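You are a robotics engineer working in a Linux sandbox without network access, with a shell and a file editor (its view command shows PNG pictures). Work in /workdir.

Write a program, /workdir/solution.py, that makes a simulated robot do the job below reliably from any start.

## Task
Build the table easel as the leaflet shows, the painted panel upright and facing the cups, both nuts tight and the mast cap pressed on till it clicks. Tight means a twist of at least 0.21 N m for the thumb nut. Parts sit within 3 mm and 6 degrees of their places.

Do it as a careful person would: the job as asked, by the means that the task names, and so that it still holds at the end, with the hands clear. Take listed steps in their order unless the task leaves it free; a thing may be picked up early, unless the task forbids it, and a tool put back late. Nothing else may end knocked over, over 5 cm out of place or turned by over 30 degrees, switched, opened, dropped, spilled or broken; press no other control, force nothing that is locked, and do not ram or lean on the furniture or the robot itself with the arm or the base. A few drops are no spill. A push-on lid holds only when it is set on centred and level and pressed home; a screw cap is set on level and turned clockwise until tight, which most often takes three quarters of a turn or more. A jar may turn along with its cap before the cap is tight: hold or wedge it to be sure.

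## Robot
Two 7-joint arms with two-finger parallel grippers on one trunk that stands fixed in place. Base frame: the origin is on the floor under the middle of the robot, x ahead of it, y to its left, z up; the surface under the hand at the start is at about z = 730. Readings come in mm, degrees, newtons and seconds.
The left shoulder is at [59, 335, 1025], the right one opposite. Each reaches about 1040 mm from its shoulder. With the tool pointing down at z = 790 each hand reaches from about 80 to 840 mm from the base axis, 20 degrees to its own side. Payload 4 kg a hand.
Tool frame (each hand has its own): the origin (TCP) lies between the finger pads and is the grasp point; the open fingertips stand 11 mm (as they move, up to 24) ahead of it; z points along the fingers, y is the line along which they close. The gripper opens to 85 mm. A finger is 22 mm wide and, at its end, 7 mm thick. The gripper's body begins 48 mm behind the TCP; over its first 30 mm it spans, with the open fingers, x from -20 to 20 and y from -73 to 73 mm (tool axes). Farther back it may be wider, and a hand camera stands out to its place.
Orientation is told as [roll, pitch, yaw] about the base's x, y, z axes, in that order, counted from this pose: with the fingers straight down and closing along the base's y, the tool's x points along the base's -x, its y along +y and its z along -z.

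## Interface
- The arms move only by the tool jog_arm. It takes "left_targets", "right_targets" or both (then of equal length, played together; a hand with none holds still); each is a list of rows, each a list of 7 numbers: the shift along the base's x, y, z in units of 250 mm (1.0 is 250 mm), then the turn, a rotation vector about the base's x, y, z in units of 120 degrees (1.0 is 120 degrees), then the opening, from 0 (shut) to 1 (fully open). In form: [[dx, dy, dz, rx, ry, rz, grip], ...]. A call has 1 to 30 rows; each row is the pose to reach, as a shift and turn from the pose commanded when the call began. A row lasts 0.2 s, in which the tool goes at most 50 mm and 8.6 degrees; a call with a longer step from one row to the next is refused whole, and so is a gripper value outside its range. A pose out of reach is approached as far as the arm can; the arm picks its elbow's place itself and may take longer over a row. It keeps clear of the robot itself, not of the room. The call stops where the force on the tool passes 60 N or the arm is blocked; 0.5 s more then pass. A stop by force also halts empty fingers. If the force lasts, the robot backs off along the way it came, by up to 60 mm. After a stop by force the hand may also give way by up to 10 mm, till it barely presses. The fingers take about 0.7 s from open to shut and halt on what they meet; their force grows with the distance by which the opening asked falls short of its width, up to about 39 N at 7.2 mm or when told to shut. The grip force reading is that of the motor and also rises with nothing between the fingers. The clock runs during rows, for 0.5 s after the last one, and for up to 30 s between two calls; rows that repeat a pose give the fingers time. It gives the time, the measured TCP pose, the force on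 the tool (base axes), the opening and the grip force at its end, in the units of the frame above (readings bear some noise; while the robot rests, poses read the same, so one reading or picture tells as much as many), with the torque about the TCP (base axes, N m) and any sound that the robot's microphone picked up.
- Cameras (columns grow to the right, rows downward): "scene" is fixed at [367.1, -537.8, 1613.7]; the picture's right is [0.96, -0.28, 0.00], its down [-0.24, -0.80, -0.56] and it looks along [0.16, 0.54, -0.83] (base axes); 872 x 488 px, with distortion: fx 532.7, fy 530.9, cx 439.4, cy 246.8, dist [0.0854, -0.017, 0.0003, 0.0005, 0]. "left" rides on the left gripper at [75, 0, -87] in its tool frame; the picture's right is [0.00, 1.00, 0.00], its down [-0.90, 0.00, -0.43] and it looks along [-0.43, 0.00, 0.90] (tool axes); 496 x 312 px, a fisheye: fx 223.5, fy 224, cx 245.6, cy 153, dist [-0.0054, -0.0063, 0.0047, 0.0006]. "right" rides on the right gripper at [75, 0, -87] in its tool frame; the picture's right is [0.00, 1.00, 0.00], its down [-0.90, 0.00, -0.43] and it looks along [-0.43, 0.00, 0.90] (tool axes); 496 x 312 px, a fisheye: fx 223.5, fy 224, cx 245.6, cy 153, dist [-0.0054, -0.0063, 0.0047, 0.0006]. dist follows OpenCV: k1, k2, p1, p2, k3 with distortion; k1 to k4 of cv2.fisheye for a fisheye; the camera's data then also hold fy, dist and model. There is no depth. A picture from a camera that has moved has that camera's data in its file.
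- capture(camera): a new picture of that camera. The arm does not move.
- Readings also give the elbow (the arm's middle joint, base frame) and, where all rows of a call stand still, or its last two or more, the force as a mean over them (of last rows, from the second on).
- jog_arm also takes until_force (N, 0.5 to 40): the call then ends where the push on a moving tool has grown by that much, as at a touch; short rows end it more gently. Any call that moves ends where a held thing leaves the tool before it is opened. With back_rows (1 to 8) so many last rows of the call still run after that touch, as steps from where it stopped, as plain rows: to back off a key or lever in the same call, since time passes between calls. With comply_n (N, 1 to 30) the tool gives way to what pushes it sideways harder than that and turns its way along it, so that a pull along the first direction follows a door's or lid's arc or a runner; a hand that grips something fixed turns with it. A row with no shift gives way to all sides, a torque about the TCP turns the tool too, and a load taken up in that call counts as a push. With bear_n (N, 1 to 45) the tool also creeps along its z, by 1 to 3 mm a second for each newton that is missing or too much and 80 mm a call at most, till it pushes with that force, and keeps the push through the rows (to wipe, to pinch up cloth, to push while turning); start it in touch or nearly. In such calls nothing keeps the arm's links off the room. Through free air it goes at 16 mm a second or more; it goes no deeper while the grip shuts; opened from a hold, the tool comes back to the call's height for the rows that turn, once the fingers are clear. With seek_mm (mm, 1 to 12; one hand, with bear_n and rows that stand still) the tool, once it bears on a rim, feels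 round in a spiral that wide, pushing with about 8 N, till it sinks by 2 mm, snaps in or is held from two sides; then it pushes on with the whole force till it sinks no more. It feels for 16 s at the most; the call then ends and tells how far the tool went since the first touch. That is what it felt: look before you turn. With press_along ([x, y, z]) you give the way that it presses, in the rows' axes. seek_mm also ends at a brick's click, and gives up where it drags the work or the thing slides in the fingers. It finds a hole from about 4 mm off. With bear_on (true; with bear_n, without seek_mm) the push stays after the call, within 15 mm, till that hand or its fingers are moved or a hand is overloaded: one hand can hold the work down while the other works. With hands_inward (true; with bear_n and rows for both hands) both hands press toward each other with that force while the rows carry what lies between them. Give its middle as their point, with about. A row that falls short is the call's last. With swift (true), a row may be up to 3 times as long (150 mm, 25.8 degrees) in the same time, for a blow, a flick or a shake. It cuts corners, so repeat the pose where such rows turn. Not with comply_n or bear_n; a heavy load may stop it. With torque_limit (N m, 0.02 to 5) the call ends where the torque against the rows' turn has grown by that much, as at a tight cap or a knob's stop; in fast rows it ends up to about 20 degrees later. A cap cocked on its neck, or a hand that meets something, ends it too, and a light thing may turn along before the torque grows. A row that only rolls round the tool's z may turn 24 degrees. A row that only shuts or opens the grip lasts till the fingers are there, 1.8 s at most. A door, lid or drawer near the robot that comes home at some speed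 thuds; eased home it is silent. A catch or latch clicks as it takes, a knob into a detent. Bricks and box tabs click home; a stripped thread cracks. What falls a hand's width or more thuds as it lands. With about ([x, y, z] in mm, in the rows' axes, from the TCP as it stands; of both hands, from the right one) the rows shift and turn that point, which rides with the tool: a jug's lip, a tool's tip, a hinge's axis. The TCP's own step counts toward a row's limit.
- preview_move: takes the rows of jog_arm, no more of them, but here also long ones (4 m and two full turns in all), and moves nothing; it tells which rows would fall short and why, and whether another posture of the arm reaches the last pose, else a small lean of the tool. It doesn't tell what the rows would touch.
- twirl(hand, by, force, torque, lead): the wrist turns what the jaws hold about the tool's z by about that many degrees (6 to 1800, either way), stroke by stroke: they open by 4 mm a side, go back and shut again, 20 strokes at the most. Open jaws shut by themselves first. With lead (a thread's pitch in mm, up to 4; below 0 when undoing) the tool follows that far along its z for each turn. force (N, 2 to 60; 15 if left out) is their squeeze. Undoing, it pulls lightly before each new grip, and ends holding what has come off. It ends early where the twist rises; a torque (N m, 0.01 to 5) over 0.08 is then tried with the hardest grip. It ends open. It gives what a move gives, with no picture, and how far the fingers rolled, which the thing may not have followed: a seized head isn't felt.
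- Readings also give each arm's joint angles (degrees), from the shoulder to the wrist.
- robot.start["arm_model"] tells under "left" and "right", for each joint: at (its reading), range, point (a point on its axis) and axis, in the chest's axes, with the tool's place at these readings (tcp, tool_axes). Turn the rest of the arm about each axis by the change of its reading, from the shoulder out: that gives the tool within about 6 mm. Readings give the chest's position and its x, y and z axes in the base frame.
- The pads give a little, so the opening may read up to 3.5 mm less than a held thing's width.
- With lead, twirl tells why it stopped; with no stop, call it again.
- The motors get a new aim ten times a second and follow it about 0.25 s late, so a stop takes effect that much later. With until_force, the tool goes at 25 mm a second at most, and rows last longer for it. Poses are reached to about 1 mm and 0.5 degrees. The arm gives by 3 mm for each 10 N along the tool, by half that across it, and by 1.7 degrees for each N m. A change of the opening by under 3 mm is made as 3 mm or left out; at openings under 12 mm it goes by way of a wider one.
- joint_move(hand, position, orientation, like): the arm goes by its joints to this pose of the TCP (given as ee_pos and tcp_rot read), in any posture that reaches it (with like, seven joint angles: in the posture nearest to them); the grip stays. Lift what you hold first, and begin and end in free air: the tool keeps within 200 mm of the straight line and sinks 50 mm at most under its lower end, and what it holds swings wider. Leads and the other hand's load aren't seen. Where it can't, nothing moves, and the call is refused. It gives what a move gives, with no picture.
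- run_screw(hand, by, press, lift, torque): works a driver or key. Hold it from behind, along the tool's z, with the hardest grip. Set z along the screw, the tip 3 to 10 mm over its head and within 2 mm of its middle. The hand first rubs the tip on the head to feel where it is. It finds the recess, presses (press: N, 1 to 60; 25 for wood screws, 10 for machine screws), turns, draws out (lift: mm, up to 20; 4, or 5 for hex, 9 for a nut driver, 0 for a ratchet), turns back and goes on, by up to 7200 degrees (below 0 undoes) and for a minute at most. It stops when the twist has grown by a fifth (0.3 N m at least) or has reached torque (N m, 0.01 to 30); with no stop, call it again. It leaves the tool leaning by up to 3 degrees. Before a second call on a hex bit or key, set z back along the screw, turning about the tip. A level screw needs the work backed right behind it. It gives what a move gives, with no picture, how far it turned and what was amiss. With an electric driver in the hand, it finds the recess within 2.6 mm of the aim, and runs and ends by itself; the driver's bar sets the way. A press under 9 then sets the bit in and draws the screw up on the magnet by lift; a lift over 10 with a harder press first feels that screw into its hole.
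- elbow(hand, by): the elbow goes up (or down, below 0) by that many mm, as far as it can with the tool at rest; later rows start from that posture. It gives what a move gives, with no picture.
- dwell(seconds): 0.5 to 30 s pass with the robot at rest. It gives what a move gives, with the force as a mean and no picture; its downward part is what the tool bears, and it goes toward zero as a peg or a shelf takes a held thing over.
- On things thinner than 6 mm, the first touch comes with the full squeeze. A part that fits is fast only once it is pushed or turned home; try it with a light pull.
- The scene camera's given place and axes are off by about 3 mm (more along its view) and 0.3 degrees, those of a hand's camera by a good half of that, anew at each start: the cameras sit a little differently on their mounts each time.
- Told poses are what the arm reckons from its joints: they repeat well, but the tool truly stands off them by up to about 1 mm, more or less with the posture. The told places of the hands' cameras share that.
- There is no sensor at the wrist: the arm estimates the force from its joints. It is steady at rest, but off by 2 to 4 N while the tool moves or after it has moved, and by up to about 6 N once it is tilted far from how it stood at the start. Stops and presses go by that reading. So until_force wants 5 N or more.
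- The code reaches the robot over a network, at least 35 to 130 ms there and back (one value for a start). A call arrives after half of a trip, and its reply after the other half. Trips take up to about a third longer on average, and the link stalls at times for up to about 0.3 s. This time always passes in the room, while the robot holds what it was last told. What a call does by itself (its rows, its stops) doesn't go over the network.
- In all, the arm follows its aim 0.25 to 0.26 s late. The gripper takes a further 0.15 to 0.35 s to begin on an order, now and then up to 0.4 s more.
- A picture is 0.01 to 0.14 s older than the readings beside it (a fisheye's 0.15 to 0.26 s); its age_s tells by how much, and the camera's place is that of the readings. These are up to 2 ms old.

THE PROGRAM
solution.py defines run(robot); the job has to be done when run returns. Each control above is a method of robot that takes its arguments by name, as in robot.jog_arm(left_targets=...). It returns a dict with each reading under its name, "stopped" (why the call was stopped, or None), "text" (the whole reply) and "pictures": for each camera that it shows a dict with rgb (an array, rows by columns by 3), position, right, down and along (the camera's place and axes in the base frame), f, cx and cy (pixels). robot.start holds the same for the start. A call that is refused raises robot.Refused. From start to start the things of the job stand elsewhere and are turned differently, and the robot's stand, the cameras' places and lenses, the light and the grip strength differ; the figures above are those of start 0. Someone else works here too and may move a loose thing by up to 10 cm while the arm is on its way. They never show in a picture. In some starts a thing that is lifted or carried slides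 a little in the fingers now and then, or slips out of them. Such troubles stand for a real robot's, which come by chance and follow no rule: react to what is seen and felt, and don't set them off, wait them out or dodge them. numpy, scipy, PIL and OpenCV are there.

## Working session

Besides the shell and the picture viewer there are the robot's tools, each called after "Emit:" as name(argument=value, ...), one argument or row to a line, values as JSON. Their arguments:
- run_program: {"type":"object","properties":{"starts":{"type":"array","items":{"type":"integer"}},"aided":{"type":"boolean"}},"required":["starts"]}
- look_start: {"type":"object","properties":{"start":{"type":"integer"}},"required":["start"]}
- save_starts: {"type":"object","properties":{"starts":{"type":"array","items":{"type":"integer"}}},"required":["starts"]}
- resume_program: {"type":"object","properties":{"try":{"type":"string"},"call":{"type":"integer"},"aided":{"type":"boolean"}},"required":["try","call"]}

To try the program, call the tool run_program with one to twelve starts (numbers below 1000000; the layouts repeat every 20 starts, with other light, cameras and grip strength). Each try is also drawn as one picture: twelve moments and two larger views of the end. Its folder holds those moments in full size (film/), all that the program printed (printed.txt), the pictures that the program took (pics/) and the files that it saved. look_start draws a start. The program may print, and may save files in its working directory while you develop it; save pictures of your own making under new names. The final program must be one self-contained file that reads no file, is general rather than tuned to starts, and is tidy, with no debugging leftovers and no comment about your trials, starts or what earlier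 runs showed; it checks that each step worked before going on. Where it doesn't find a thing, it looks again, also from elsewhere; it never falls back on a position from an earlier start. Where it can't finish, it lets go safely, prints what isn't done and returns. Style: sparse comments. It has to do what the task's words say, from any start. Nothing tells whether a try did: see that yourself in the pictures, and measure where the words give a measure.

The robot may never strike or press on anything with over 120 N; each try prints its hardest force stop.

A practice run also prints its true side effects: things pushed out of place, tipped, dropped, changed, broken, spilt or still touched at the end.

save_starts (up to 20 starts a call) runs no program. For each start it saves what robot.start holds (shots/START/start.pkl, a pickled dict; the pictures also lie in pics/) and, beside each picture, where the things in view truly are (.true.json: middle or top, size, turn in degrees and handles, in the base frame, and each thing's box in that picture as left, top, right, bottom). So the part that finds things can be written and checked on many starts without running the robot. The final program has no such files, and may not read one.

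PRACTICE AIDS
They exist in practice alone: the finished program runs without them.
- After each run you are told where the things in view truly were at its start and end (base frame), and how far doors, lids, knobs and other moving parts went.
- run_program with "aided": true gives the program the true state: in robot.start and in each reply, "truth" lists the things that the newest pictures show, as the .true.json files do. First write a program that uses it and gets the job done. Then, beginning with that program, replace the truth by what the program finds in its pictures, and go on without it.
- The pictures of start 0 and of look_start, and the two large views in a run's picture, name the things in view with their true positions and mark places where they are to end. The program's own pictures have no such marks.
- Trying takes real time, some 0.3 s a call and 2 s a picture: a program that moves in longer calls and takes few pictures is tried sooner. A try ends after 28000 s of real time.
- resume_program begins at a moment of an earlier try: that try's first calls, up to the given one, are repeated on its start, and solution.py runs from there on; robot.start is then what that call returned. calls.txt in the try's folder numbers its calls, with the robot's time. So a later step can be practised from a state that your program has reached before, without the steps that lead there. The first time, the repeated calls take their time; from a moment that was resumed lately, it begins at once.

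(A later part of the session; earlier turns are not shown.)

View /workdir/tmp/sc0.png

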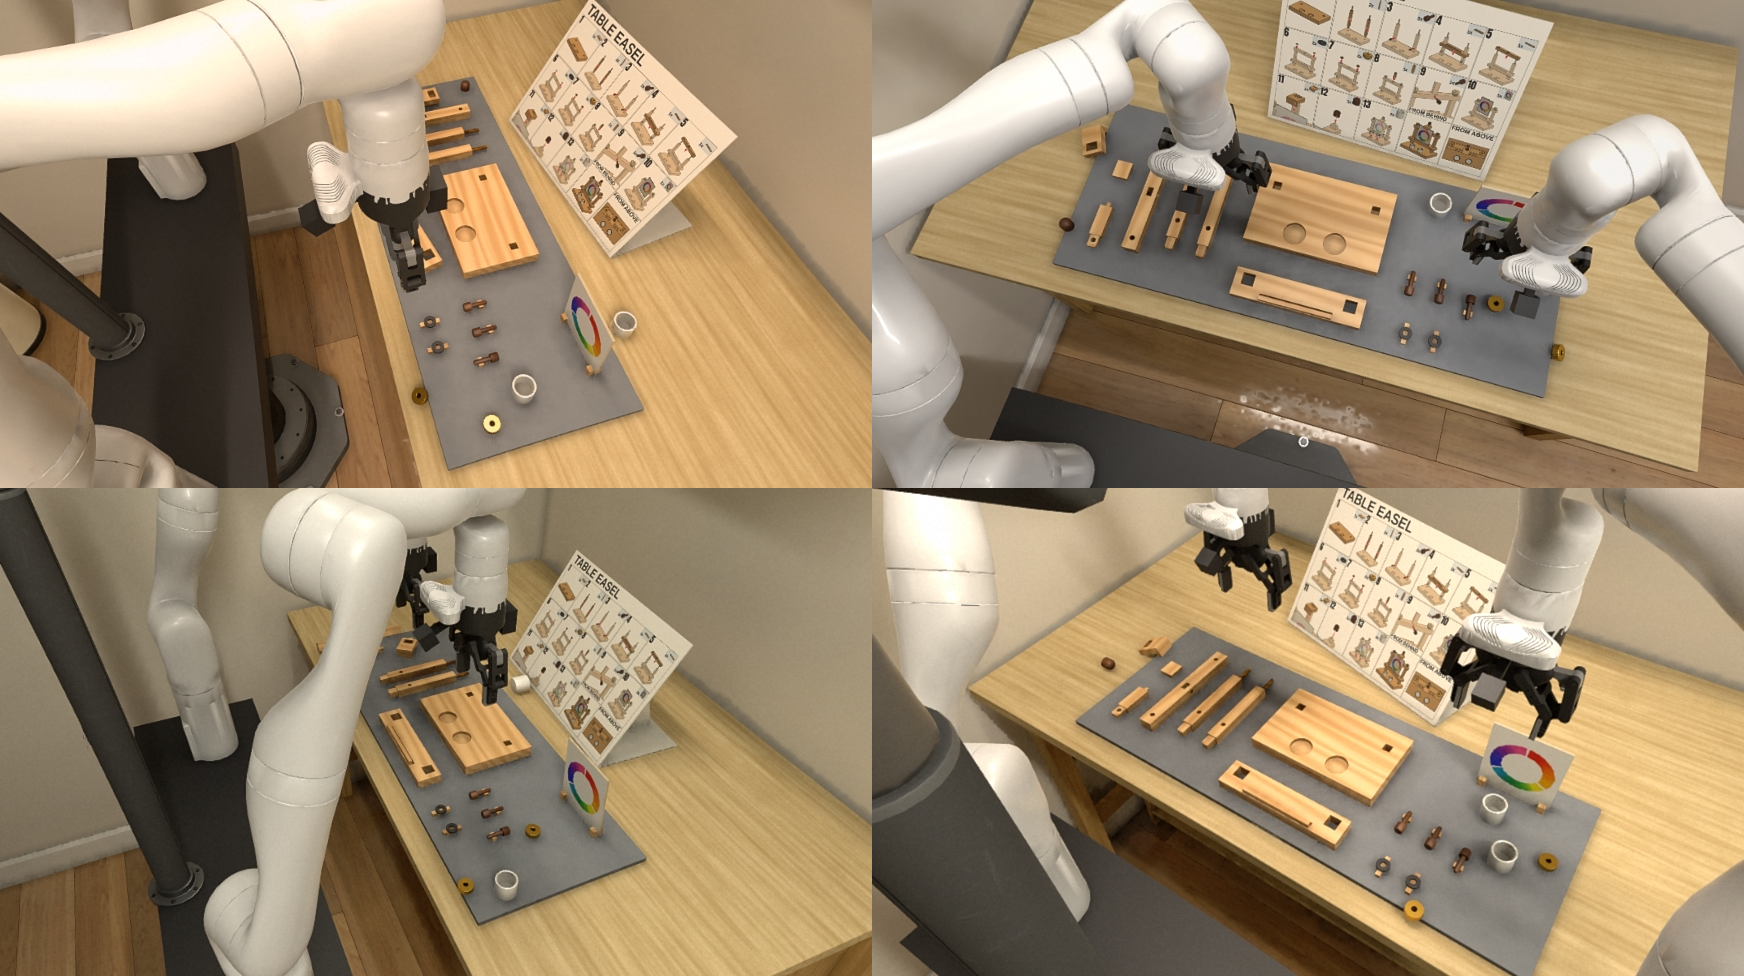

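View /workdir/tmp/sc4.png

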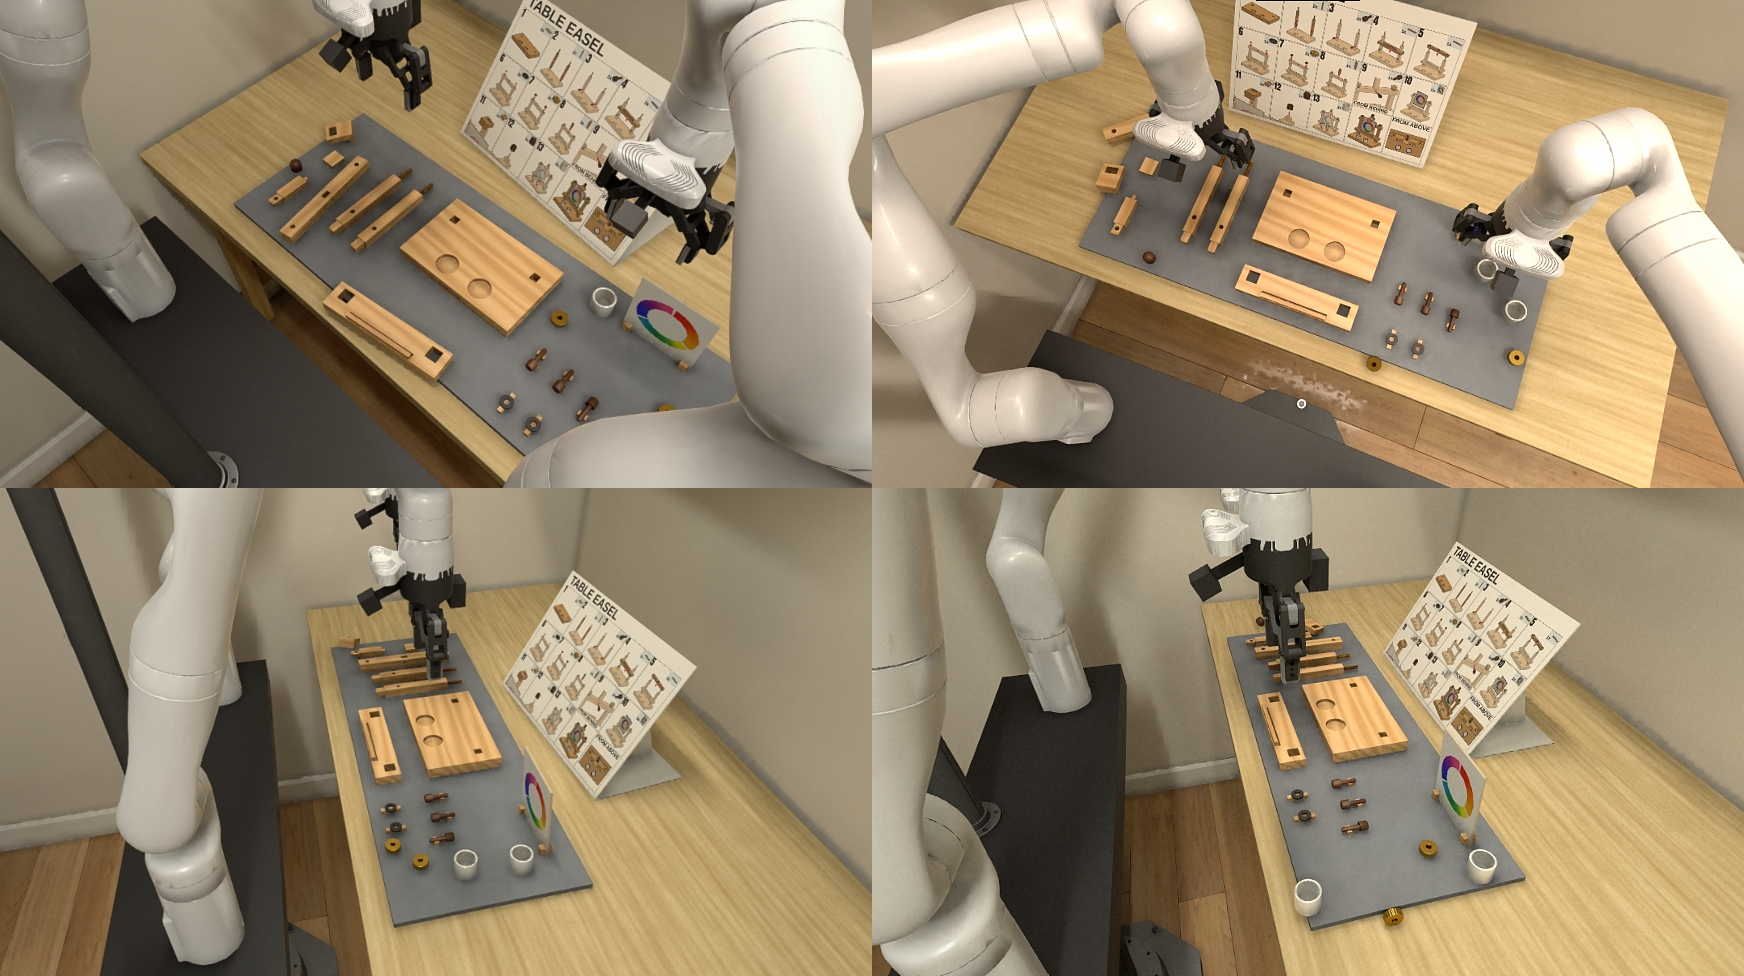

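View /workdir/tmp/sc8.png

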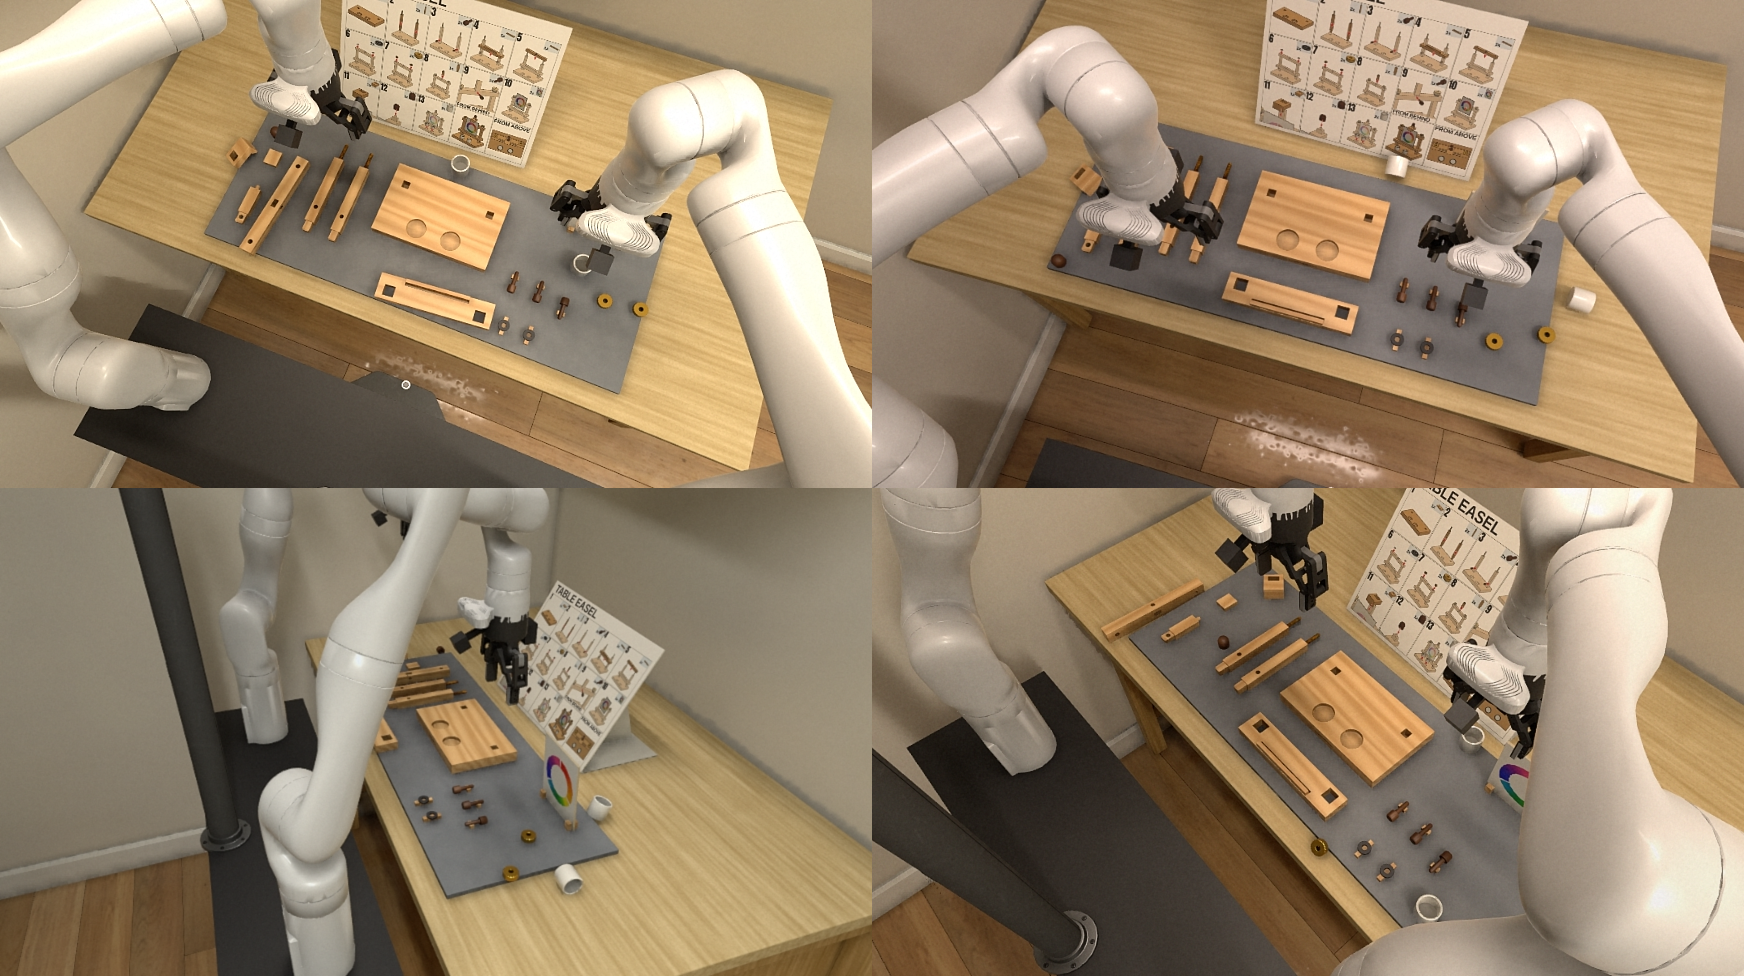

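```bash
cd /workdir; cat > truth.py <<'E'
import json,glob
def load(s):
    out=[]
    for f in sorted(glob.glob(f'shots/{s}/pics/*.true.json')):
        for t in json.load(open(f))['things']:
            if not any(o['name']==t['name'] and o['centre']==t['centre'] for o in out): out.append(t)
    return out
if __name__=='__main__':
    import collections
    by=collections.defaultdict(list)
    for s in range(20):
        for t in load(s): by[t['name']].append((s,t))
    for n,l in by.items():
        print(n,l[0][1]['size'], set(k for _,t in l for k in t)-{'name','centre','size','yaw','tilt','foot_top_z','box'})
        print('; '.join(f"{s}:{[int(x) for x in t['centre']]} y{int(t['yaw'])} t{t['tilt']}".replace(', ',',') for s,t in l))
E
python3 truth.py
```

```text
easel upright [20.0, 20.0, 204.0] set()
0:[602,240,752] y-90 t90; 0:[602,296,752] y-90 t90; 1:[552,240,752] y-90 t90; 1:[552,296,752] y-90 t90; 2:[552,340,752] y-90 t90; 2:[552,396,752] y-90 t90; 3:[502,340,752] y-90 t90; 3:[502,396,752] y-90 t90; 4:[452,140,752] y-90 t90; 4:[452,196,752] y-90 t90; 5:[502,240,752] y-90 t90; 5:[502,296,752] y-90 t90; 6:[502,240,752] y-90 t90; 6:[502,296,752] y-90 t90; 7:[602,290,752] y-90 t90; 7:[602,346,752] y-90 t90; 8:[502,190,752] y-90 t90; 8:[502,246,752] y-90 t90; 9:[602,340,752] y-90 t90; 9:[602,396,752] y-90 t90; 10:[452,340,752] y-90 t90; 10:[452,396,752] y-90 t90; 11:[502,190,752] y-90 t90; 11:[502,246,752] y-90 t90; 12:[502,240,752] y-90 t90; 12:[502,296,752] y-90 t90; 13:[602,290,752] y-90 t90; 13:[602,346,752] y-90 t90; 14:[652,190,752] y-90 t90; 14:[652,246,752] y-90 t90; 15:[552,240,752] y-90 t90; 15:[552,296,752] y-90 t90; 16:[652,290,752] y-90 t90; 16:[652,346,752] y-90 t90; 17:[602,290,752] y-90 t90; 17:[602,346,752] y-90 t90; 18:[552,290,752] y-90 t90; 18:[552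,346,752] y-90 t90; 19:[502,340,752] y-90 t90; 19:[502,396,752] y-90 t90
thick washer [22.0, 22.0, 4.0] set()
0:[465,-135,752] y-90 t0; 0:[465,-185,752] y-90 t0; 1:[415,-135,752] y-90 t0; 1:[415,-185,752] y-90 t0; 2:[415,-35,752] y-90 t0; 2:[415,-85,752] y-90 t0; 3:[365,-35,752] y-90 t0; 3:[365,-85,752] y-90 t0; 4:[315,-235,752] y-90 t0; 4:[315,-285,752] y-90 t0; 5:[365,-135,752] y-90 t0; 5:[365,-185,752] y-90 t0; 6:[365,-135,752] y-90 t0; 6:[365,-185,752] y-90 t0; 7:[465,-85,752] y-90 t0; 7:[465,-135,752] y-90 t0; 8:[365,-185,752] y-90 t0; 8:[365,-235,752] y-90 t0; 9:[465,-35,752] y-90 t0; 9:[465,-85,752] y-90 t0; 10:[315,-35,752] y-90 t0; 10:[315,-85,752] y-90 t0; 11:[365,-185,752] y-90 t0; 11:[365,-235,752] y-90 t0; 12:[365,-135,752] y-90 t0; 12:[365,-185,752] y-90 t0; 13:[465,-85,752] y-90 t0; 13:[465,-135,752] y-90 t0; 14:[515,-185,752] y-90 t0; 14:[515,-235,752] y-90 t0; 15:[415,-135,752] y-90 t0; 15:[415,-185,752] y-90 t0; 16:[515,-85,752] y-90 t0; 16:[515,-135,752] y-90 t0; 17:[465,-85,752] y-90 t0; 17:[465,-135,752] y-90 t0; 18:[415,-85,752] y-90 t0; 18:[415,-135,752] y-90 t0; 19:[365,-35,752] y-90 t0; 19:[365,-85,752] y-90 t0
white water cup [38.0, 38.0, 34.0] set()
0:[576,-297,759] y78 t0; 0:[789,-235,747] y-93 t0; 1:[559,-340,759] y136 t0; 1:[651,-141,759] y17 t0; 2:[443,-240,759] y-175 t0; 2:[745,255,749] y-94 t90; 3:[471,-177,759] y151 t0; 3:[545,-133,759] y110 t0; 4:[364,-457,759] y58 t0; 4:[551,-243,759] y-47 t0; 5:[490,-325,759] y-26 t0; 5:[547,-257,759] y149 t0; 6:[459,-304,759] y-84 t0; 6:[551,-315,759] y-45 t0; 7:[430,-291,759] y-88 t0; 7:[689,-304,759] y99 t0; 8:[529,-286,759] y-130 t0; 8:[641,8,759] y-177 t0; 9:[619,-315,749] y-5 t90; 9:[780,41,752] y-86 t70; 10:[479,-314,749] y-2 t90; 10:[625,-173,752] y134 t22; 11:[365,-318,759] y-75 t0; 11:[639,-165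,759] y152 t0; 12:[480,-338,759] y59 t0; 12:[654,-212,759] y-149 t0; 13:[570,-321,759] y31 t0; 13:[688,-85,759] y178 t0; 14:[608,-441,753] y86 t27; 14:[842,-274,747] y164 t0; 15:[524,-357,759] y96 t0; 15:[606,-277,759] y-83 t0; 16:[569,-315,759] y161 t0; 16:[845,-66,749] y-87 t90; 17:[523,-246,759] y-15 t0; 17:[776,-224,747] y142 t0; 18:[392,-306,759] y121 t0; 18:[726,-149,747] y36 t0; 19:[401,-260,759] y-88 t0; 19:[649,-12,759] y177 t0
dark peg [16.0, 16.0, 44.0] set()
0:[553,-125,750] y-90 t90; 0:[553,-177,750] y-90 t90; 0:[537,-229,750] y-90 t90; 1:[503,-125,750] y-90 t90; 1:[503,-177,750] y-90 t90; 1:[487,-229,750] y-90 t90; 2:[503,-25,750] y-90 t90; 2:[503,-77,750] y-90 t90; 2:[487,-129,750] y-90 t90; 3:[453,-25,750] y-90 t90; 3:[453,-77,750] y-90 t90; 3:[437,-129,750] y-90 t90; 4:[403,-225,750] y-90 t90; 4:[403,-277,750] y-90 t90; 4:[387,-329,750] y-90 t90; 5:[453,-125,750] y-90 t90; 5:[453,-177,750] y-90 t90; 5:[437,-229,750] y-90 t90; 6:[453,-125,750] y-90 t90; 6:[453,-177,750] y-90 t90; 6:[437,-229,750] y-90 t90; 7:[553,-75,750] y-90 t90; 7:[553,-127,750] y-90 t90; 7:[537,-179,750] y-90 t90; 8:[453,-175,750] y-90 t90; 8:[453,-227,750] y-90 t90; 8:[437,-279,750] y-90 t90; 9:[553,-25,750] y-90 t90; 9:[553,-77,750] y-90 t90; 9:[537,-129,750] y-90 t90; 10:[403,-25,750] y-90 t90; 10:[403,-77,750] y-90 t90; 10:[387,-129,750] y-90 t90; 11:[453,-175,750] y-90 t90; 11:[453,-227,750] y-90 t90; 11:[437,-279,750] y-90 t90; 12:[453,-125,750] y-90 t90; 12:[453,-177,750] y-90 t90; 12:[437,-229,750] y-90 t90; 13:[553,-75,750] y-90 t90; 13:[553,-127,750] y-90 t90; 13:[537,-179,750] y-90 t90; 14:[603,-175,750] y-90 t90; 14:[603,-227,750] y-90 t90; 14:[587,-279,750] y-90 t90; 15:[503,-125,750] y-90 t90; 15:[503,-177,750] y-90 t90; 15:[487,-229,750] y-90 t90; 16:[603,-75,750] y-90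 t90; 16:[603,-127,750] y-90 t90; 16:[587,-179,750] y-90 t90; 17:[553,-75,750] y-90 t90; 17:[553,-127,750] y-90 t90; 17:[537,-179,750] y-90 t90; 18:[503,-75,750] y-90 t90; 18:[503,-127,750] y-90 t90; 18:[487,-179,750] y-90 t90; 19:[453,-25,750] y-90 t90; 19:[453,-77,750] y-90 t90; 19:[437,-129,750] y-90 t90
grooved ledge [228.0, 50.0, 30.0] set()
0:[474,84,757] y-78 t0; 1:[425,55,757] y-90 t0; 2:[425,155,757] y-90 t0; 3:[375,155,757] y-90 t0; 4:[277,-17,757] y-83 t0; 5:[375,55,757] y-90 t0; 6:[375,55,757] y-90 t0; 7:[475,105,757] y-90 t0; 8:[361,-45,757] y95 t0; 9:[475,155,757] y-90 t0; 10:[294,279,757] y-88 t0; 11:[375,5,757] y-90 t0; 12:[325,79,757] y80 t0; 13:[480,139,757] y97 t0; 14:[485,17,757] y-92 t0; 15:[425,91,757] y-74 t0; 16:[498,121,757] y-70 t0; 17:[475,105,757] y-90 t0; 18:[425,105,757] y-90 t0; 19:[318,146,756] y81 t15
easel cross rail [220.0, 26.0, 22.0] set()
0:[590,360,753] y0 t0; 1:[540,360,753] y0 t0; 2:[466,600,746] y0 t31; 3:[490,460,753] y0 t0; 4:[395,260,753] y-172 t0; 5:[623,451,753] y-47 t0; 6:[490,360,753] y0 t0; 7:[590,410,753] y0 t0; 8:[429,324,753] y-6 t0; 9:[590,460,753] y0 t0; 10:[440,460,753] y0 t0; 11:[402,457,743] y177 t90; 12:[490,360,753] y0 t0; 13:[658,432,753] y4 t0; 14:[544,339,753] y179 t0; 15:[540,360,753] y0 t0; 16:[640,410,753] y0 t0; 17:[590,410,753] y0 t0; 18:[565,407,753] y9 t0; 19:[438,458,753] y2 t0
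short mast [22.0, 14.0, 86.0] set()
0:[512,427,749] y-90 t90; 1:[462,427,749] y-90 t90; 2:[462,527,749] y-90 t90; 3:[412,527,749] y-90 t90; 4:[362,327,749] y-90 t90; 5:[412,427,749] y-90 t90; 6:[412,427,749] y-90 t90; 7:[512,477,749] y-90 t90; 8:[412,377,749] y-90 t90; 9:[512,527,749] y-90 t90; 10:[362,527,749] y-90 t90; 11:[412,377,749] y-90 t90; 12:[412,427,749] y-90 t90; 13:[512,477,749] y-90 t90; 14:[562,377,749] y-90 t90; 15:[462,427,749] y-90 t90; 16:[562,477,749] y-90 t90; 17:[512,477,749] y-90 t90; 18:[462,477,749] y-90 t90; 19:[412,527,749] y-90 t90
painted panel [120.0, 4.0, 150.0] set()
0:[699,-245,817] y-90 t3; 1:[648,-245,817] y-90 t3; 2:[648,-145,817] y-90 t3; 3:[598,-145,817] y-90 t3; 4:[548,-345,817] y-90 t3; 5:[598,-245,817] y-90 t3; 6:[598,-245,817] y-90 t3; 7:[698,-195,817] y-90 t3; 8:[598,-295,817] y-90 t3; 9:[698,-145,817] y-90 t3; 10:[549,-145,817] y-90 t3; 11:[599,-295,817] y-90 t3; 12:[599,-245,817] y-90 t3; 13:[698,-195,817] y-90 t3; 14:[748,-295,817] y-90 t3; 15:[649,-245,817] y-90 t3; 16:[749,-195,817] y-90 t3; 17:[698,-195,817] y-90 t3; 18:[648,-195,817] y-90 t3; 19:[598,-145,817] y-90 t3
panel clamp [40.0, 52.0, 23.0] set()
0:[618,427,753] y-90 t0; 1:[612,495,746] y111 t19; 2:[558,497,753] y-38 t0; 3:[556,603,743] y11 t25; 4:[527,368,749] y51 t11; 5:[472,484,749] y-79 t11; 6:[373,497,743] y-25 t25; 7:[648,507,752] y-145 t14; 8:[507,442,747] y61 t28; 9:[602,583,747] y-24 t27; 10:[449,601,744] y-85 t24; 11:[620,347,749] y-39 t11; 12:[518,427,753] y-90 t0; 13:[706,536,744] y176 t6; 14:[762,448,743] y-11 t25; 15:[549,499,745] y94 t23; 16:[686,491,753] y83 t0; 17:[437,533,744] y-96 t0; 18:[404,375,749] y76 t11; 19:[630,574,749] y-50 t11
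thumb nut [28.0, 28.0, 14.0] set()
0:[415,-255,740] y-131 t29; 0:[510,-333,749] y132 t0; 1:[454,-384,742] y-116 t50; 1:[505,-270,749] y-13 t0; 2:[547,-150,749] y75 t0; 2:[384,-209,749] y111 t0; 3:[506,-236,749] y113 t0; 3:[326,-106,749] y88 t0; 4:[483,-208,749] y128 t0; 4:[462,-418,749] y12 t0; 5:[314,-119,740] y74 t29; 5:[413,-353,749] y153 t0; 6:[390,-273,749] y-95 t0; 6:[352,-227,749] y-13 t0; 7:[539,-338,744] y177 t90; 7:[633,-249,749] y78 t0; 8:[480,-349,749] y179 t0; 8:[489,-416,749] y137 t0; 9:[541,-269,749] y71 t0; 9:[506,-189,749] y-64 t0; 10:[392,-273,749] y102 t0; 10:[462,-199,749] y-74 t0; 11:[316,-135,742] y-93 t50; 11:[500,-439,744] y178 t90; 12:[418,-52,749] y-5 t0; 12:[501,-234,749] y148 t0; 13:[507,-311,749] y72 t0; 13:[428,-267,749] y116 t0; 14:[690,-270,749] y146 t0; 14:[466,-432,740] y106 t27; 15:[366,-357,742] y-107 t50; 15:[457,-340,749] y25 t0; 16:[500,-179,749] y31 t0; 16:[659,-238,749] y131 t0; 17:[454,-315,749] y-164 t0; 17:[636,-142,749] y-121 t0; 18:[366,-117,742] y-17 t52; 18:[568,-221,749] y94 t0; 19:[536,-211,749] y10 t0; 19:[502,-287,744] y180 t90
```

```bash
cd /workdir; cat > base.py <<'E'
import numpy as np, cv2, pickle, time
from scipy.spatial.transform import Rotation as Rot
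R0 = np.diag([-1., 1., -1.])
def rpy2R(r): return Rot.from_euler('xyz', r, degrees=True).as_matrix() @ R0
def R2rpy(R): return Rot.from_matrix(R @ R0).as_euler('xyz', degrees=True)
def project(c, P):
    P = np.asarray(P, float)
    d = P - c['position']
    x, y, z = d @ np.array(c['right']), d @ np.array(c['down']), d @ np.array(c['along'])
    k = c['dist']
    if c['model'] == 'fisheye':
        r = np.hypot(x, y) + 1e-12
        t = np.arctan2(r, z); t2 = t*t
        s = t*(1+t2*(k[0]+t2*(k[1]+t2*(k[2]+t2*k[3]))))/r
        u, v = x*s, y*s
    else:
        x, y = x/z, y/z; r2 = x*x+y*y
        s = 1+r2*(k[0]+r2*(k[1]+r2*k[4]))
        u = x*s+2*k[2]*x*y+k[3]*(r2+2*x*x); v = y*s+k[2]*(r2+2*y*y)+2*k[3]*x*y
    return np.stack([c['f']*u+c['cx'], c['fy']*v+c['cy']], -1)
def rays(c, uv):
    uv = np.asarray(uv, float)
    u, v = (uv[...,0]-c['cx'])/c['f'], (uv[...,1]-c['cy'])/c['fy']
    k = c['dist']
    if c['model'] == 'fisheye':
        rd = np.hypot(u, v)+1e-12; t = rd.copy()
        for _ in range(8):
            t2 = t*t
            t = rd/(1+t2*(k[0]+t2*(k[1]+t2*(k[2]+t2*k[3]))))
        x, y, z = u/rd*np.sin(t), v/rd*np.sin(t), np.cos(t)
    else:
        x, y = u.copy(), v.copy()
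        for _ in range(10):
            r2 = x*x+y*y; s = 1+r2*(k[0]+r2*(k[1]+r2*k[4]))
            x, y = (u-2*k[2]*x*y-k[3]*(r2+2*x*x))/s, (v-k[2]*(r2+2*y*y)-2*k[3]*x*y)/s
        z = np.ones_like(x)
    d = x[...,None]*np.array(c['right'])+y[...,None]*np.array(c['down'])+z[...,None]*np.array(c['along'])
    return d/np.linalg.norm(d, axis=-1, keepdims=True)
def onplane(c, uv, z):
    d = rays(c, uv); p = np.array(c['position'])
    return p + d*((z-p[2])/d[...,2])[...,None]
def tri(obs):
    A = np.zeros((3,3)); b = np.zeros(3)
    for c, uv in obs:
        d = rays(c, uv); M = np.eye(3)-np.outer(d,d); A += M; b += M@np.array(c['position'])
    return np.linalg.solve(A,b)
E
python3 -c "
from base import *
for s,uvs in [(0,[(611,257),(510,122)]),(1,[(1498-872,180),(1268-872,120)])]:
    d=pickle.load(open(f'shots/{s}/start.pkl','rb'))
    c=d['pictures']['scene']
    print(onplane(c,uvs,730), c['position'])
d=pickle.load(open(f'shots/1/start.pkl','rb'))
c=d['pictures']['scene']
print(rays(c,(1553-872,22)))
c0=pickle.load(open(f'shots/0/start.pkl','rb'))['pictures']['scene']
c0['position']=c0['position']-[50,0,0]
print(tri([(c,(1553-872,22)),(c0,(738,136))]))
for s in range(20):
    d=pickle.load(open(f'shots/{s}/start.pkl','rb'))
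    print(s,d['left_ee_pos'],d['right_ee_pos'],d['chest position'],d['pictures']['scene']['position'],d['left_joint angles'])
"
```

```text
[[850.40784241 -86.30664975 730.        ]
 [795.6524501  325.8725673  730.        ]] [ 367.1 -537.8 1613.7]
[[ 738.93051724 -238.31679446  730.        ]
 [ 744.60299845  204.54933744  730.        ]] [ 183.6  -38.3 1832. ]
[ 0.63043718 -0.16330664 -0.75886752]
[ 771.24214194 -189.79281284 1147.13725925]
0 [485.8, 244.1, 1021.1] [419.1, -189.4, 1079.4] [0.1, 0.1, 1024.8] [ 367.1 -537.8 1613.7] [-7.2, 20.9, -26.1, 87.8, 9.4, 73.6, 159.8]
1 [510.0, 186.6, 993.3] [493.3, -228.8, 992.0] [-0.1, -0.1, 1024.8] [ 183.6  -38.3 1832. ] [-9.0, 31.0, -43.3, 83.6, 21.6, 73.9, 143.8]
2 [478.2, 259.1, 1003.0] [452.4, -83.7, 1074.8] [0.1, -0.1, 1025.0] [  83.7 -794.  1667.5] [-9.1, 20.2, -25.7, 92.2, 9.2, 69.7, 161.6]
3 [537.3, 323.0, 998.2] [445.9, -111.0, 1055.8] [0.1, 0.2, 1024.7] [ -88.4 -207.6 1578.6] [-31.4, 36.0, -56.6, 81.6, 30.1, 78.3, 153.9]
4 [444.1, 118.6, 1070.2] [461.1, -288.1, 1086.3] [-0.0, 0.1, 1024.5] [ -29.7 -417.  1695.9] [13.2, 19.3, -22.4, 80.1, 7.3, 82.0, 144.5]
5 [489.9, 235.0, 1019.5] [499.5, -213.6, 1011.5] [-0.1, 0.0, 1024.8] [ 178.   -46.2 1831.4] [-29.0, 37.0, -72.8, 86.2, 35.5, 82.9, 135.0]
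6 [482.6, 250.2, 1044.9] [430.6, -160.5, 1078.1] [-0.2, 0.2, 1024.6] [ 246.3 -987.4 1592.1] [-32.1, 34.0, -73.2, 84.7, 32.4, 85.1, 139.0]
7 [493.1, 228.3, 1004.3] [434.1, -149.7, 1069.5] [-0.1, 0.1, 1024.9] [ 328.7 -699.3 1392.5] [-19.1, 28.7, -50.3, 87.6, 22.6, 74.4, 146.2]
8 [509.9, 189.0, 1043.7] [485.6, -244.2, 1067.5] [0.1, -0.0, 1024.8] [ 167.9 -122.5 1834.2] [-6.5, 27.5, -39.0, 77.2, 17.1, 81.1, 148.1]
9 [453.8, 299.8, 1046.4] [535.8, -89.1, 989.1] [0.0, -0.1, 1024.7] [ 188.8   29.6 1829.4] [-43.4, 28.0, -73.1, 90.7, 27.0, 81.5, 148.0]
10 [454.6, 428.6, 1073.8] [455.7, -63.5, 994.8] [-0.0, -0.0, 1024.9] [   5.8 -989.6 1562.6] [29.7, 18.9, 61.4, 87.5, -16.6, 83.4, -147.8]
11 [449.4, 97.0, 1057.9] [488.6, -238.5, 1051.8] [0.1, -0.0, 1024.8] [  47.8 -401.  1703.4] [14.7, 22.0, -24.2, 79.0, 9.0, 80.9, 141.2]
12 [433.2, 154.5, 1090.9] [486.9, -241.8, 1060.4] [-0.3, 0.0, 1024.7] [ 169.5  -55.9 1841.2] [-3.0, 17.7, -39.3, 81.3, 11.2, 85.0, 144.0]
13 [487.6, 239.4, 1052.9] [443.3, -122.5, 1076.8] [-0.0, -0.1, 1024.9] [ 119.4 -516.3 1971.7] [-15.6, 22.7, -40.9, 82.7, 14.9, 80.1, 154.4]
14 [523.0, 145.8, 1019.9] [490.2, -235.5, 1009.8] [-0.0, -0.1, 1025.0] [ 559.4 -821.4 1428.8] [1.9, 30.9, -33.9, 75.1, 17.1, 78.7, 144.8]
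15 [486.1, 243.1, 1004.0] [483.5, -247.0, 1055.9] [-0.0, 0.0, 1024.8] [ 139.    93.5 1801. ] [-10.5, 22.5, -31.4, 89.9, 12.2, 70.9, 157.0]
16 [501.3, 211.3, 1046.5] [443.9, -119.8, 1046.3] [-0.1, -0.1, 1024.8] [ 488.6 -530.1 1605.1] [-18.6, 30.4, -56.4, 79.5, 25.2, 83.2, 142.9]
17 [486.1, 242.5, 1059.7] [438.7, -138.2, 1079.4] [-0.1, 0.1, 1024.7] [-152.7 -312.4 1400.6] [-7.4, 19.7, -27.1, 82.3, 9.0, 80.1, 160.1]
18 [517.5, 344.1, 1004.9] [429.1, -164.2, 1074.5] [-0.1, 0.1, 1024.9] [ 374.9 -834.  1771.2] [30.3, 27.1, 49.6, 87.5, -21.0, 75.1, -158.3]
19 [483.2, 248.7, 1074.6] [454.8, -69.7, 1080.9] [-0.2, -0.0, 1024.5] [ 278.5 -577.3 1545.1] [-5.8, 18.3, -23.5, 80.8, 7.3, 82.4, 162.4]
```

```bash
cd /workdir; cat > exhelp.py <<'E'
class Bot:
    def __init__(s, robot):
        s.r = robot; s.last = dict(robot.start); s.grip = {'left':1.0,'right':1.0}; s.pics=[]
    def upd(s, o):
        s.last.update(o); return o
    def pose(s, h):
        return np.array(s.last[h+'_ee_pos']), rpy2R(s.last[h+'_tcp_rot'])
    def move(s, h, p=None, R=None, g=None, step=45, **kw):
        p0, Rc = s.pose(h)
        p = p0 if p is None else np.array(p, float); R = Rc if R is None else R
        if g is not None: s.grip[h] = g
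        rv = Rot.from_matrix(R@Rc.T).as_rotvec(degrees=True); d = p-p0
        n = int(max(1, np.ceil(np.linalg.norm(d)/step), np.ceil(np.linalg.norm(rv)/8)))
        rows = [list(d*(i+1)/n/250)+list(rv*(i+1)/n/120)+[s.grip[h]] for i in range(n)]
        rows += rows[-1:]
        rows = [[float(x) for x in r] for r in rows]
        return s.upd(s.r.jog_arm(**{h+'_targets': rows}, **kw))
    def cap(s, cam):
        o = s.r.capture(camera=cam); c = o['pictures'][cam]; s.pics.append(c); return c
E
cat base.py exhelp.py > solution.py; cat >> solution.py <<'E'
import os
def run(robot):
    print(os.getcwd(), os.listdir('.'))
    b = Bot(robot)
    o = b.move('right', [450,-350,1080]); print(o['text'], list(o.keys()), list(o.get('pictures',{}).keys()))
    for (x,z) in [(735,840),(790,890),(850,945)]:
        for y in [150,60,-30,-120,-190]:
            o=b.move('left', [x,y,z], rpy2R([0,0,0]), g=1.0)
            print(o['t'],o['left_ee_pos'],o['stopped'],o['left_ft_force'])
            b.cap('left')
        b.move('left',[x-20,y,z+60])
    b.cap('scene')
    pickle.dump(b.pics, open('pics.pkl','wb'))
E
```

```text
(no output)
```

Emit:
run_program(
  starts=[1],
  aided=true,
)

```text
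start 1: the program ran to its end; ended at 23 s after 35 calls; force stops 0; side effects: none; picture: runs/002_start1/film.png
truly, at the start (base frame, mm): easel upright middle [552.0, 240.0, 752.0], turned -90.0 degrees; thick washer middle [415.0, -135.0, 752.0], turned -90.0 degrees; white water cup middle [559.0, -340.0, 759.0], turned 136.0 degrees; easel upright middle [552.0, 296.0, 752.0], turned -90.0 degrees; thick washer middle [415.0, -185.0, 752.0], turned -90.0 degrees; white water cup middle [651.0, -141.0, 759.0], turned 17.0 degrees; dark peg middle [503.0, -125.0, 750.0], turned -90.0 degrees; dark peg middle [503.0, -177.0, 750.0], turned -90.0 degrees; dark peg middle [487.0, -229.0, 750.0], turned -90.0 degrees; grooved ledge middle [425.0, 55.0, 757.0], turned -90.0 degrees; easel cross rail middle [540.0, 360.0, 753.0], turned 0.0 degrees; short mast middle [462.0, 427.0, 749.0], turned -90.0 degrees; painted panel middle [648.0, -245.0, 817.0], turned -90.0 degrees; panel clamp middle [612.0, 495.0, 746.0], turned 111.0 degrees; thumb nut middle [454.0, -384.0, 742.0], turned -116.0 degrees; thumb nut middle [505.0, -270.0, 749.0], turned -13.0 degrees
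truly, at the end (base frame, mm): easel upright middle [552.0, 240.0, 752.0], turned -90.0 degrees; thick washer middle [415.0, -135.0, 752.0], turned -90.0 degrees; white water cup middle [559.0, -340.0, 759.0], turned 136.0 degrees; easel upright middle [552.0, 296.0, 752.0], turned -90.0 degrees; thick washer middle [415.0, -185.0, 752.0], turned -90.0 degrees; white water cup middle [651.0, -141.0, 759.0], turned 17.0 degrees; dark peg middle [503.0, -125.0, 750.0], turned -90.0 degrees; dark peg middle [503.0, -177.0, 750.0], turned -90.0 degrees; dark peg middle [487.0, -229.0, 750.0], turned -90.0 degrees; grooved ledge middle [425.0, 55.0, 757.0], turned -90.0 degrees; easel cross rail middle [540.0, 360.0, 753.0], turned 0.0 degrees; short mast middle [462.0, 427.0, 749.0], turned -90.0 degrees; painted panel middle [648.0, -245.0, 817.0], turned -90.0 degrees; panel clamp middle [612.0, 495.0, 746.0], turned 111.0 degrees; thumb nut middle [454.0, -384.0, 742.0], turned -116.0 degrees; thumb nut middle [505.0, -270.0, 749.0], turned -13.0 degrees
/workdir/runs/002_start1 ['.link', 'solution.py', 'printed.txt', 'pics']
t: 1.6
left_ee_pos: [510.0, 186.3, 993.2]
left_tcp_rot: [-0.1, 0.0, 0.1]
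left_ft_force: [-0.4, 0.0, 1.7]
left_moment: [0.02, -0.1, -0.04]
left_opening: 85.0
left_grasp_force: 0.0
left_joint angles: [-9.0, 31.1, -43.3, 83.6, 21.5, 73.9, 143.7]
left_elbow: [270.1, 370.0, 1388.0]
right_ee_pos: [449.4, -350.4, 1080.5]
right_tcp_rot: [0.1, -0.1, 0.0]
right_ft_force: [-0.5, 0.2, 0.4]
right_moment: [0.0, -0.07, 0.06]
right_opening: 85.0
right_grasp_force: 0.2
right_joint angles: [-50.2, 22.9, -68.7, 86.6, 21.3, 84.9, 161.2]
right_elbow: [154.0, -457.9, 1415.0]
right joints allow a turn about the tool's z of: [360.0, -50.0]
chest position: [-0.1, -0.1, 1024.8]
chest axes: [[1.0, -0.0001, 0.0], [0.0001, 1.0, 0.0], [0.0, 0.0, 1.0]] ['stopped', 'text', 't', 'left_ee_pos', 'left_tcp_rot', 'left_ft_force', 'left_moment', 'left_opening', 'left_grasp_force', 'left_joint angles', 'left_elbow', 'right_ee_pos', 'right_tcp_rot', 'right_ft_force', 'right_moment', 'right_opening', 'right_grasp_force', 'right_joint angles', 'right_elbow', "right joints allow a turn about the tool's z of", 'chest position', 'chest axes', 'truth', 'pictures'] []
3.9 [734.7, 150.0, 839.9] None [-0.4, -1.8, 0.4]
5.9 [734.4, 60.5, 840.1] None [-0.3, -1.8, 0.8]
6.8 [734.4, 60.6, 840.0] None [-0.4, -1.6, 0.7]
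7.9 [732.2, 48.7, 839.4] None [0.3, -3.3, -0.8]
8.9 [730.8, 40.1, 839.4] None [0.0, -3.0, 0.6]
11.0 [736.2, 51.6, 848.1] None [0.6, -2.1, 1.3]
12.1 [737.9, 52.5, 850.7] None [0.4, -0.2, 1.0]
13.1 [738.1, 50.6, 851.6] None [0.6, -1.3, 0.5]
14.1 [738.2, 49.1, 851.0] None [0.5, -1.2, 0.5]
15.2 [737.6, 45.1, 852.4] None [0.3, -1.3, -0.5]
17.2 [739.1, 45.0, 856.6] None [-0.3, -0.6, -1.6]
18.2 [740.1, 46.3, 858.3] None [0.4, -0.6, -0.1]
19.4 [741.5, 45.5, 859.8] None [0.8, -0.7, 0.5]
20.4 [741.4, 43.7, 860.3] None [-1.0, -0.2, 0.0]
21.6 [742.0, 40.9, 860.8] None [-0.4, -1.2, 0.1]
```

```bash
cd /workdir; ls runs/002_start1 runs/002_start1/pics; cat runs/002_start1/calls.txt | head -8; python3 -c "
import pickle,cv2,numpy as np
p=pickle.load(open('runs/002_start1/pics.pkl','rb'))
a=np.vstack([np.hstack([p[i]['rgb'] for i in (0,1)]),np.hstack([p[i]['rgb'] for i in (5,14)])])
cv2.imwrite('tmp/a.png',cv2.resize(a[...,::-1],None,fx=1.7,fy=1.7,interpolation=cv2.INTER_CUBIC))
"
```

```text
runs/002_start1:
calls.txt
film
film.png
pics
pics.pkl
printed.txt
solution.py

runs/002_start1/pics:
000_left.json
000_left.png
000_right.json
000_right.png
000_scene.json
000_scene.png
003_left.json
003_left.png
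006_left.json
006_left.png
008_left.json
008_left.png
010_left.json
010_left.png
012_left.json
012_left.png
016_left.json
016_left.png
018_left.json
018_left.png
020_left.json
020_left.png
022_left.json
022_left.png
024_left.json
024_left.png
028_left.json
028_left.png
030_left.json
030_left.png
032_left.json
032_left.png
034_left.json
034_left.png
037_left.json
037_left.png
039_scene.json
039_scene.png
1 1.6 s jog_arm
2 3.9 s jog_arm
3 4.0 s capture
4 5.9 s jog_arm
5 6.0 s capture
6 6.8 s jog_arm
7 6.9 s capture
8 7.9 s jog_arm
```

View /workdir/tmp/a.png

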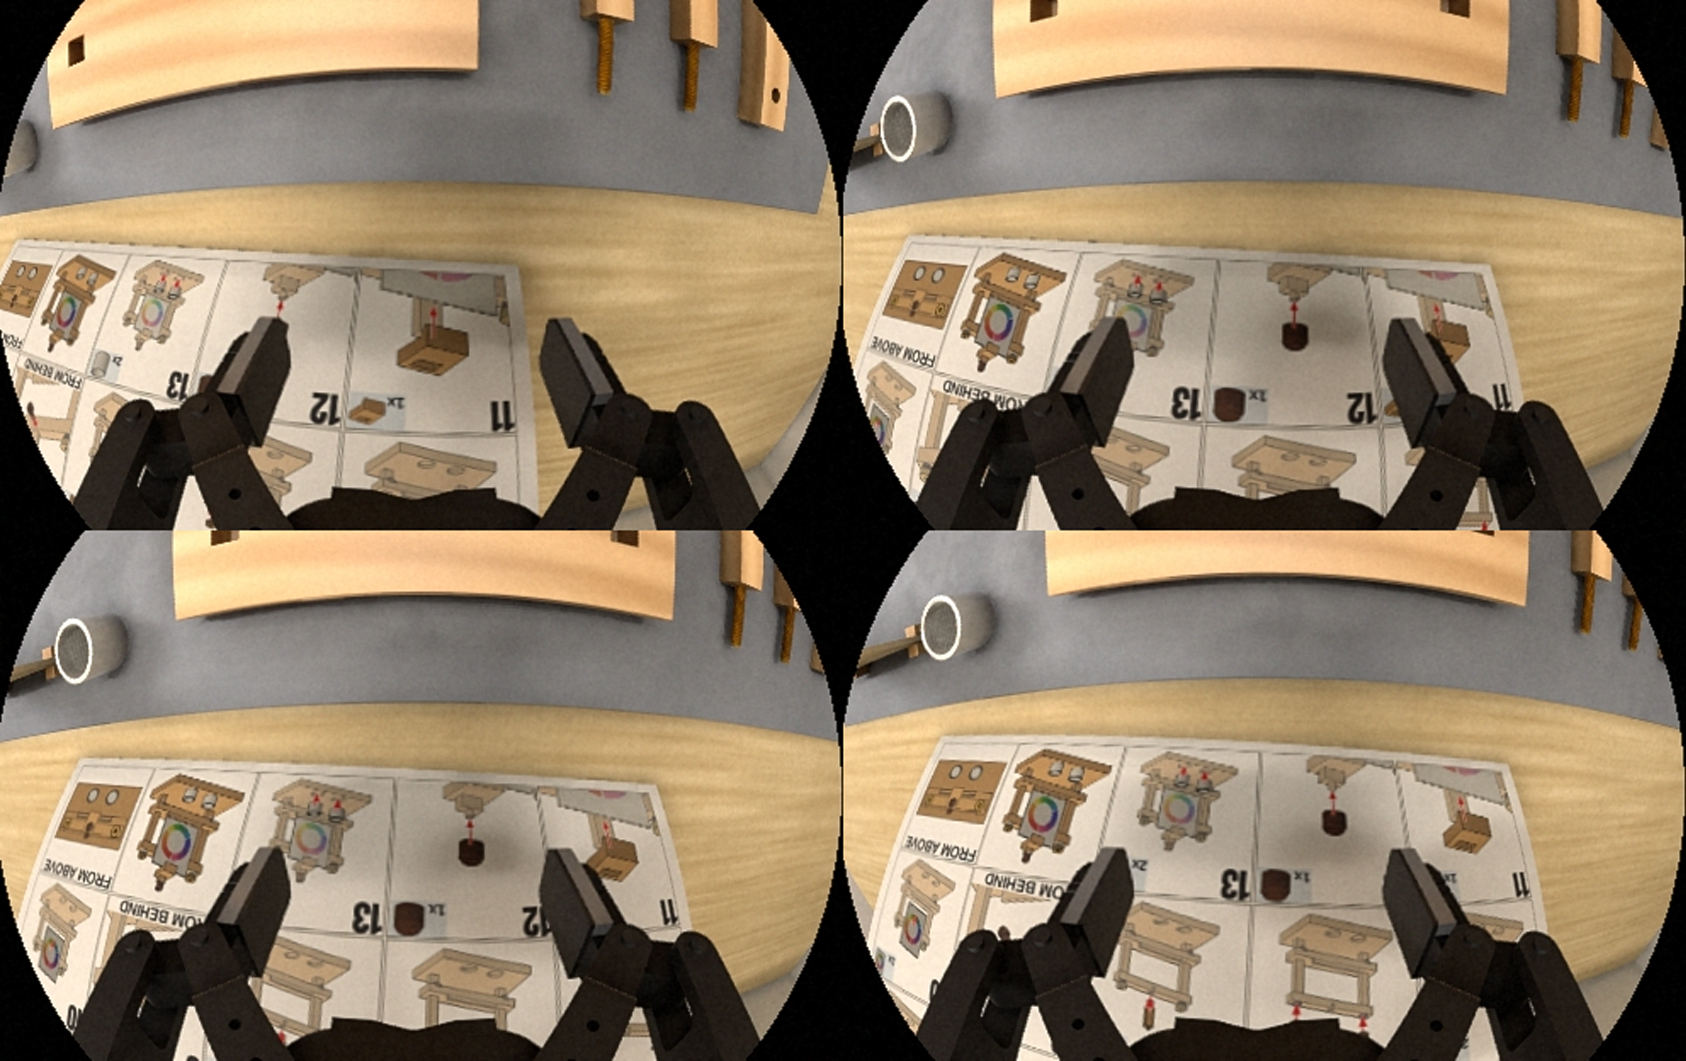

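```bash
cd /workdir; python3 -c "
from base import *
p=pickle.load(open('runs/002_start1/pics.pkl','rb'))
f=lambda u,v:((u+.5)/1.7-.5,(v+.5)/1.7-.5)
print(tri([(p[0],f(519,266)),(p[14],f(1508-843,764-530))]))
print(tri([(p[0],f(17,240)),(p[14],f(942-843,737-530)),(p[-1],(626,180))]))
print(tri([(p[0],f(178,384)),(p[14],f(1234-843,885-530))]))
print(tri([(p[0],f(502,416)),(p[14],f(1521-843,877-530))]))
cv2.imwrite('tmp/a.png',cv2.resize(p[-1]['rgb'][...,::-1],None,fx=2,fy=2,interpolation=cv2.INTER_CUBIC))
"
```

```text
[754.47459452 207.47409683 737.03830403]
[ 738.07783641 -237.97576327  722.43275238]
[786.93403646  25.90790366 810.64069901]
[792.62362192 187.63033859 811.42552272]
```

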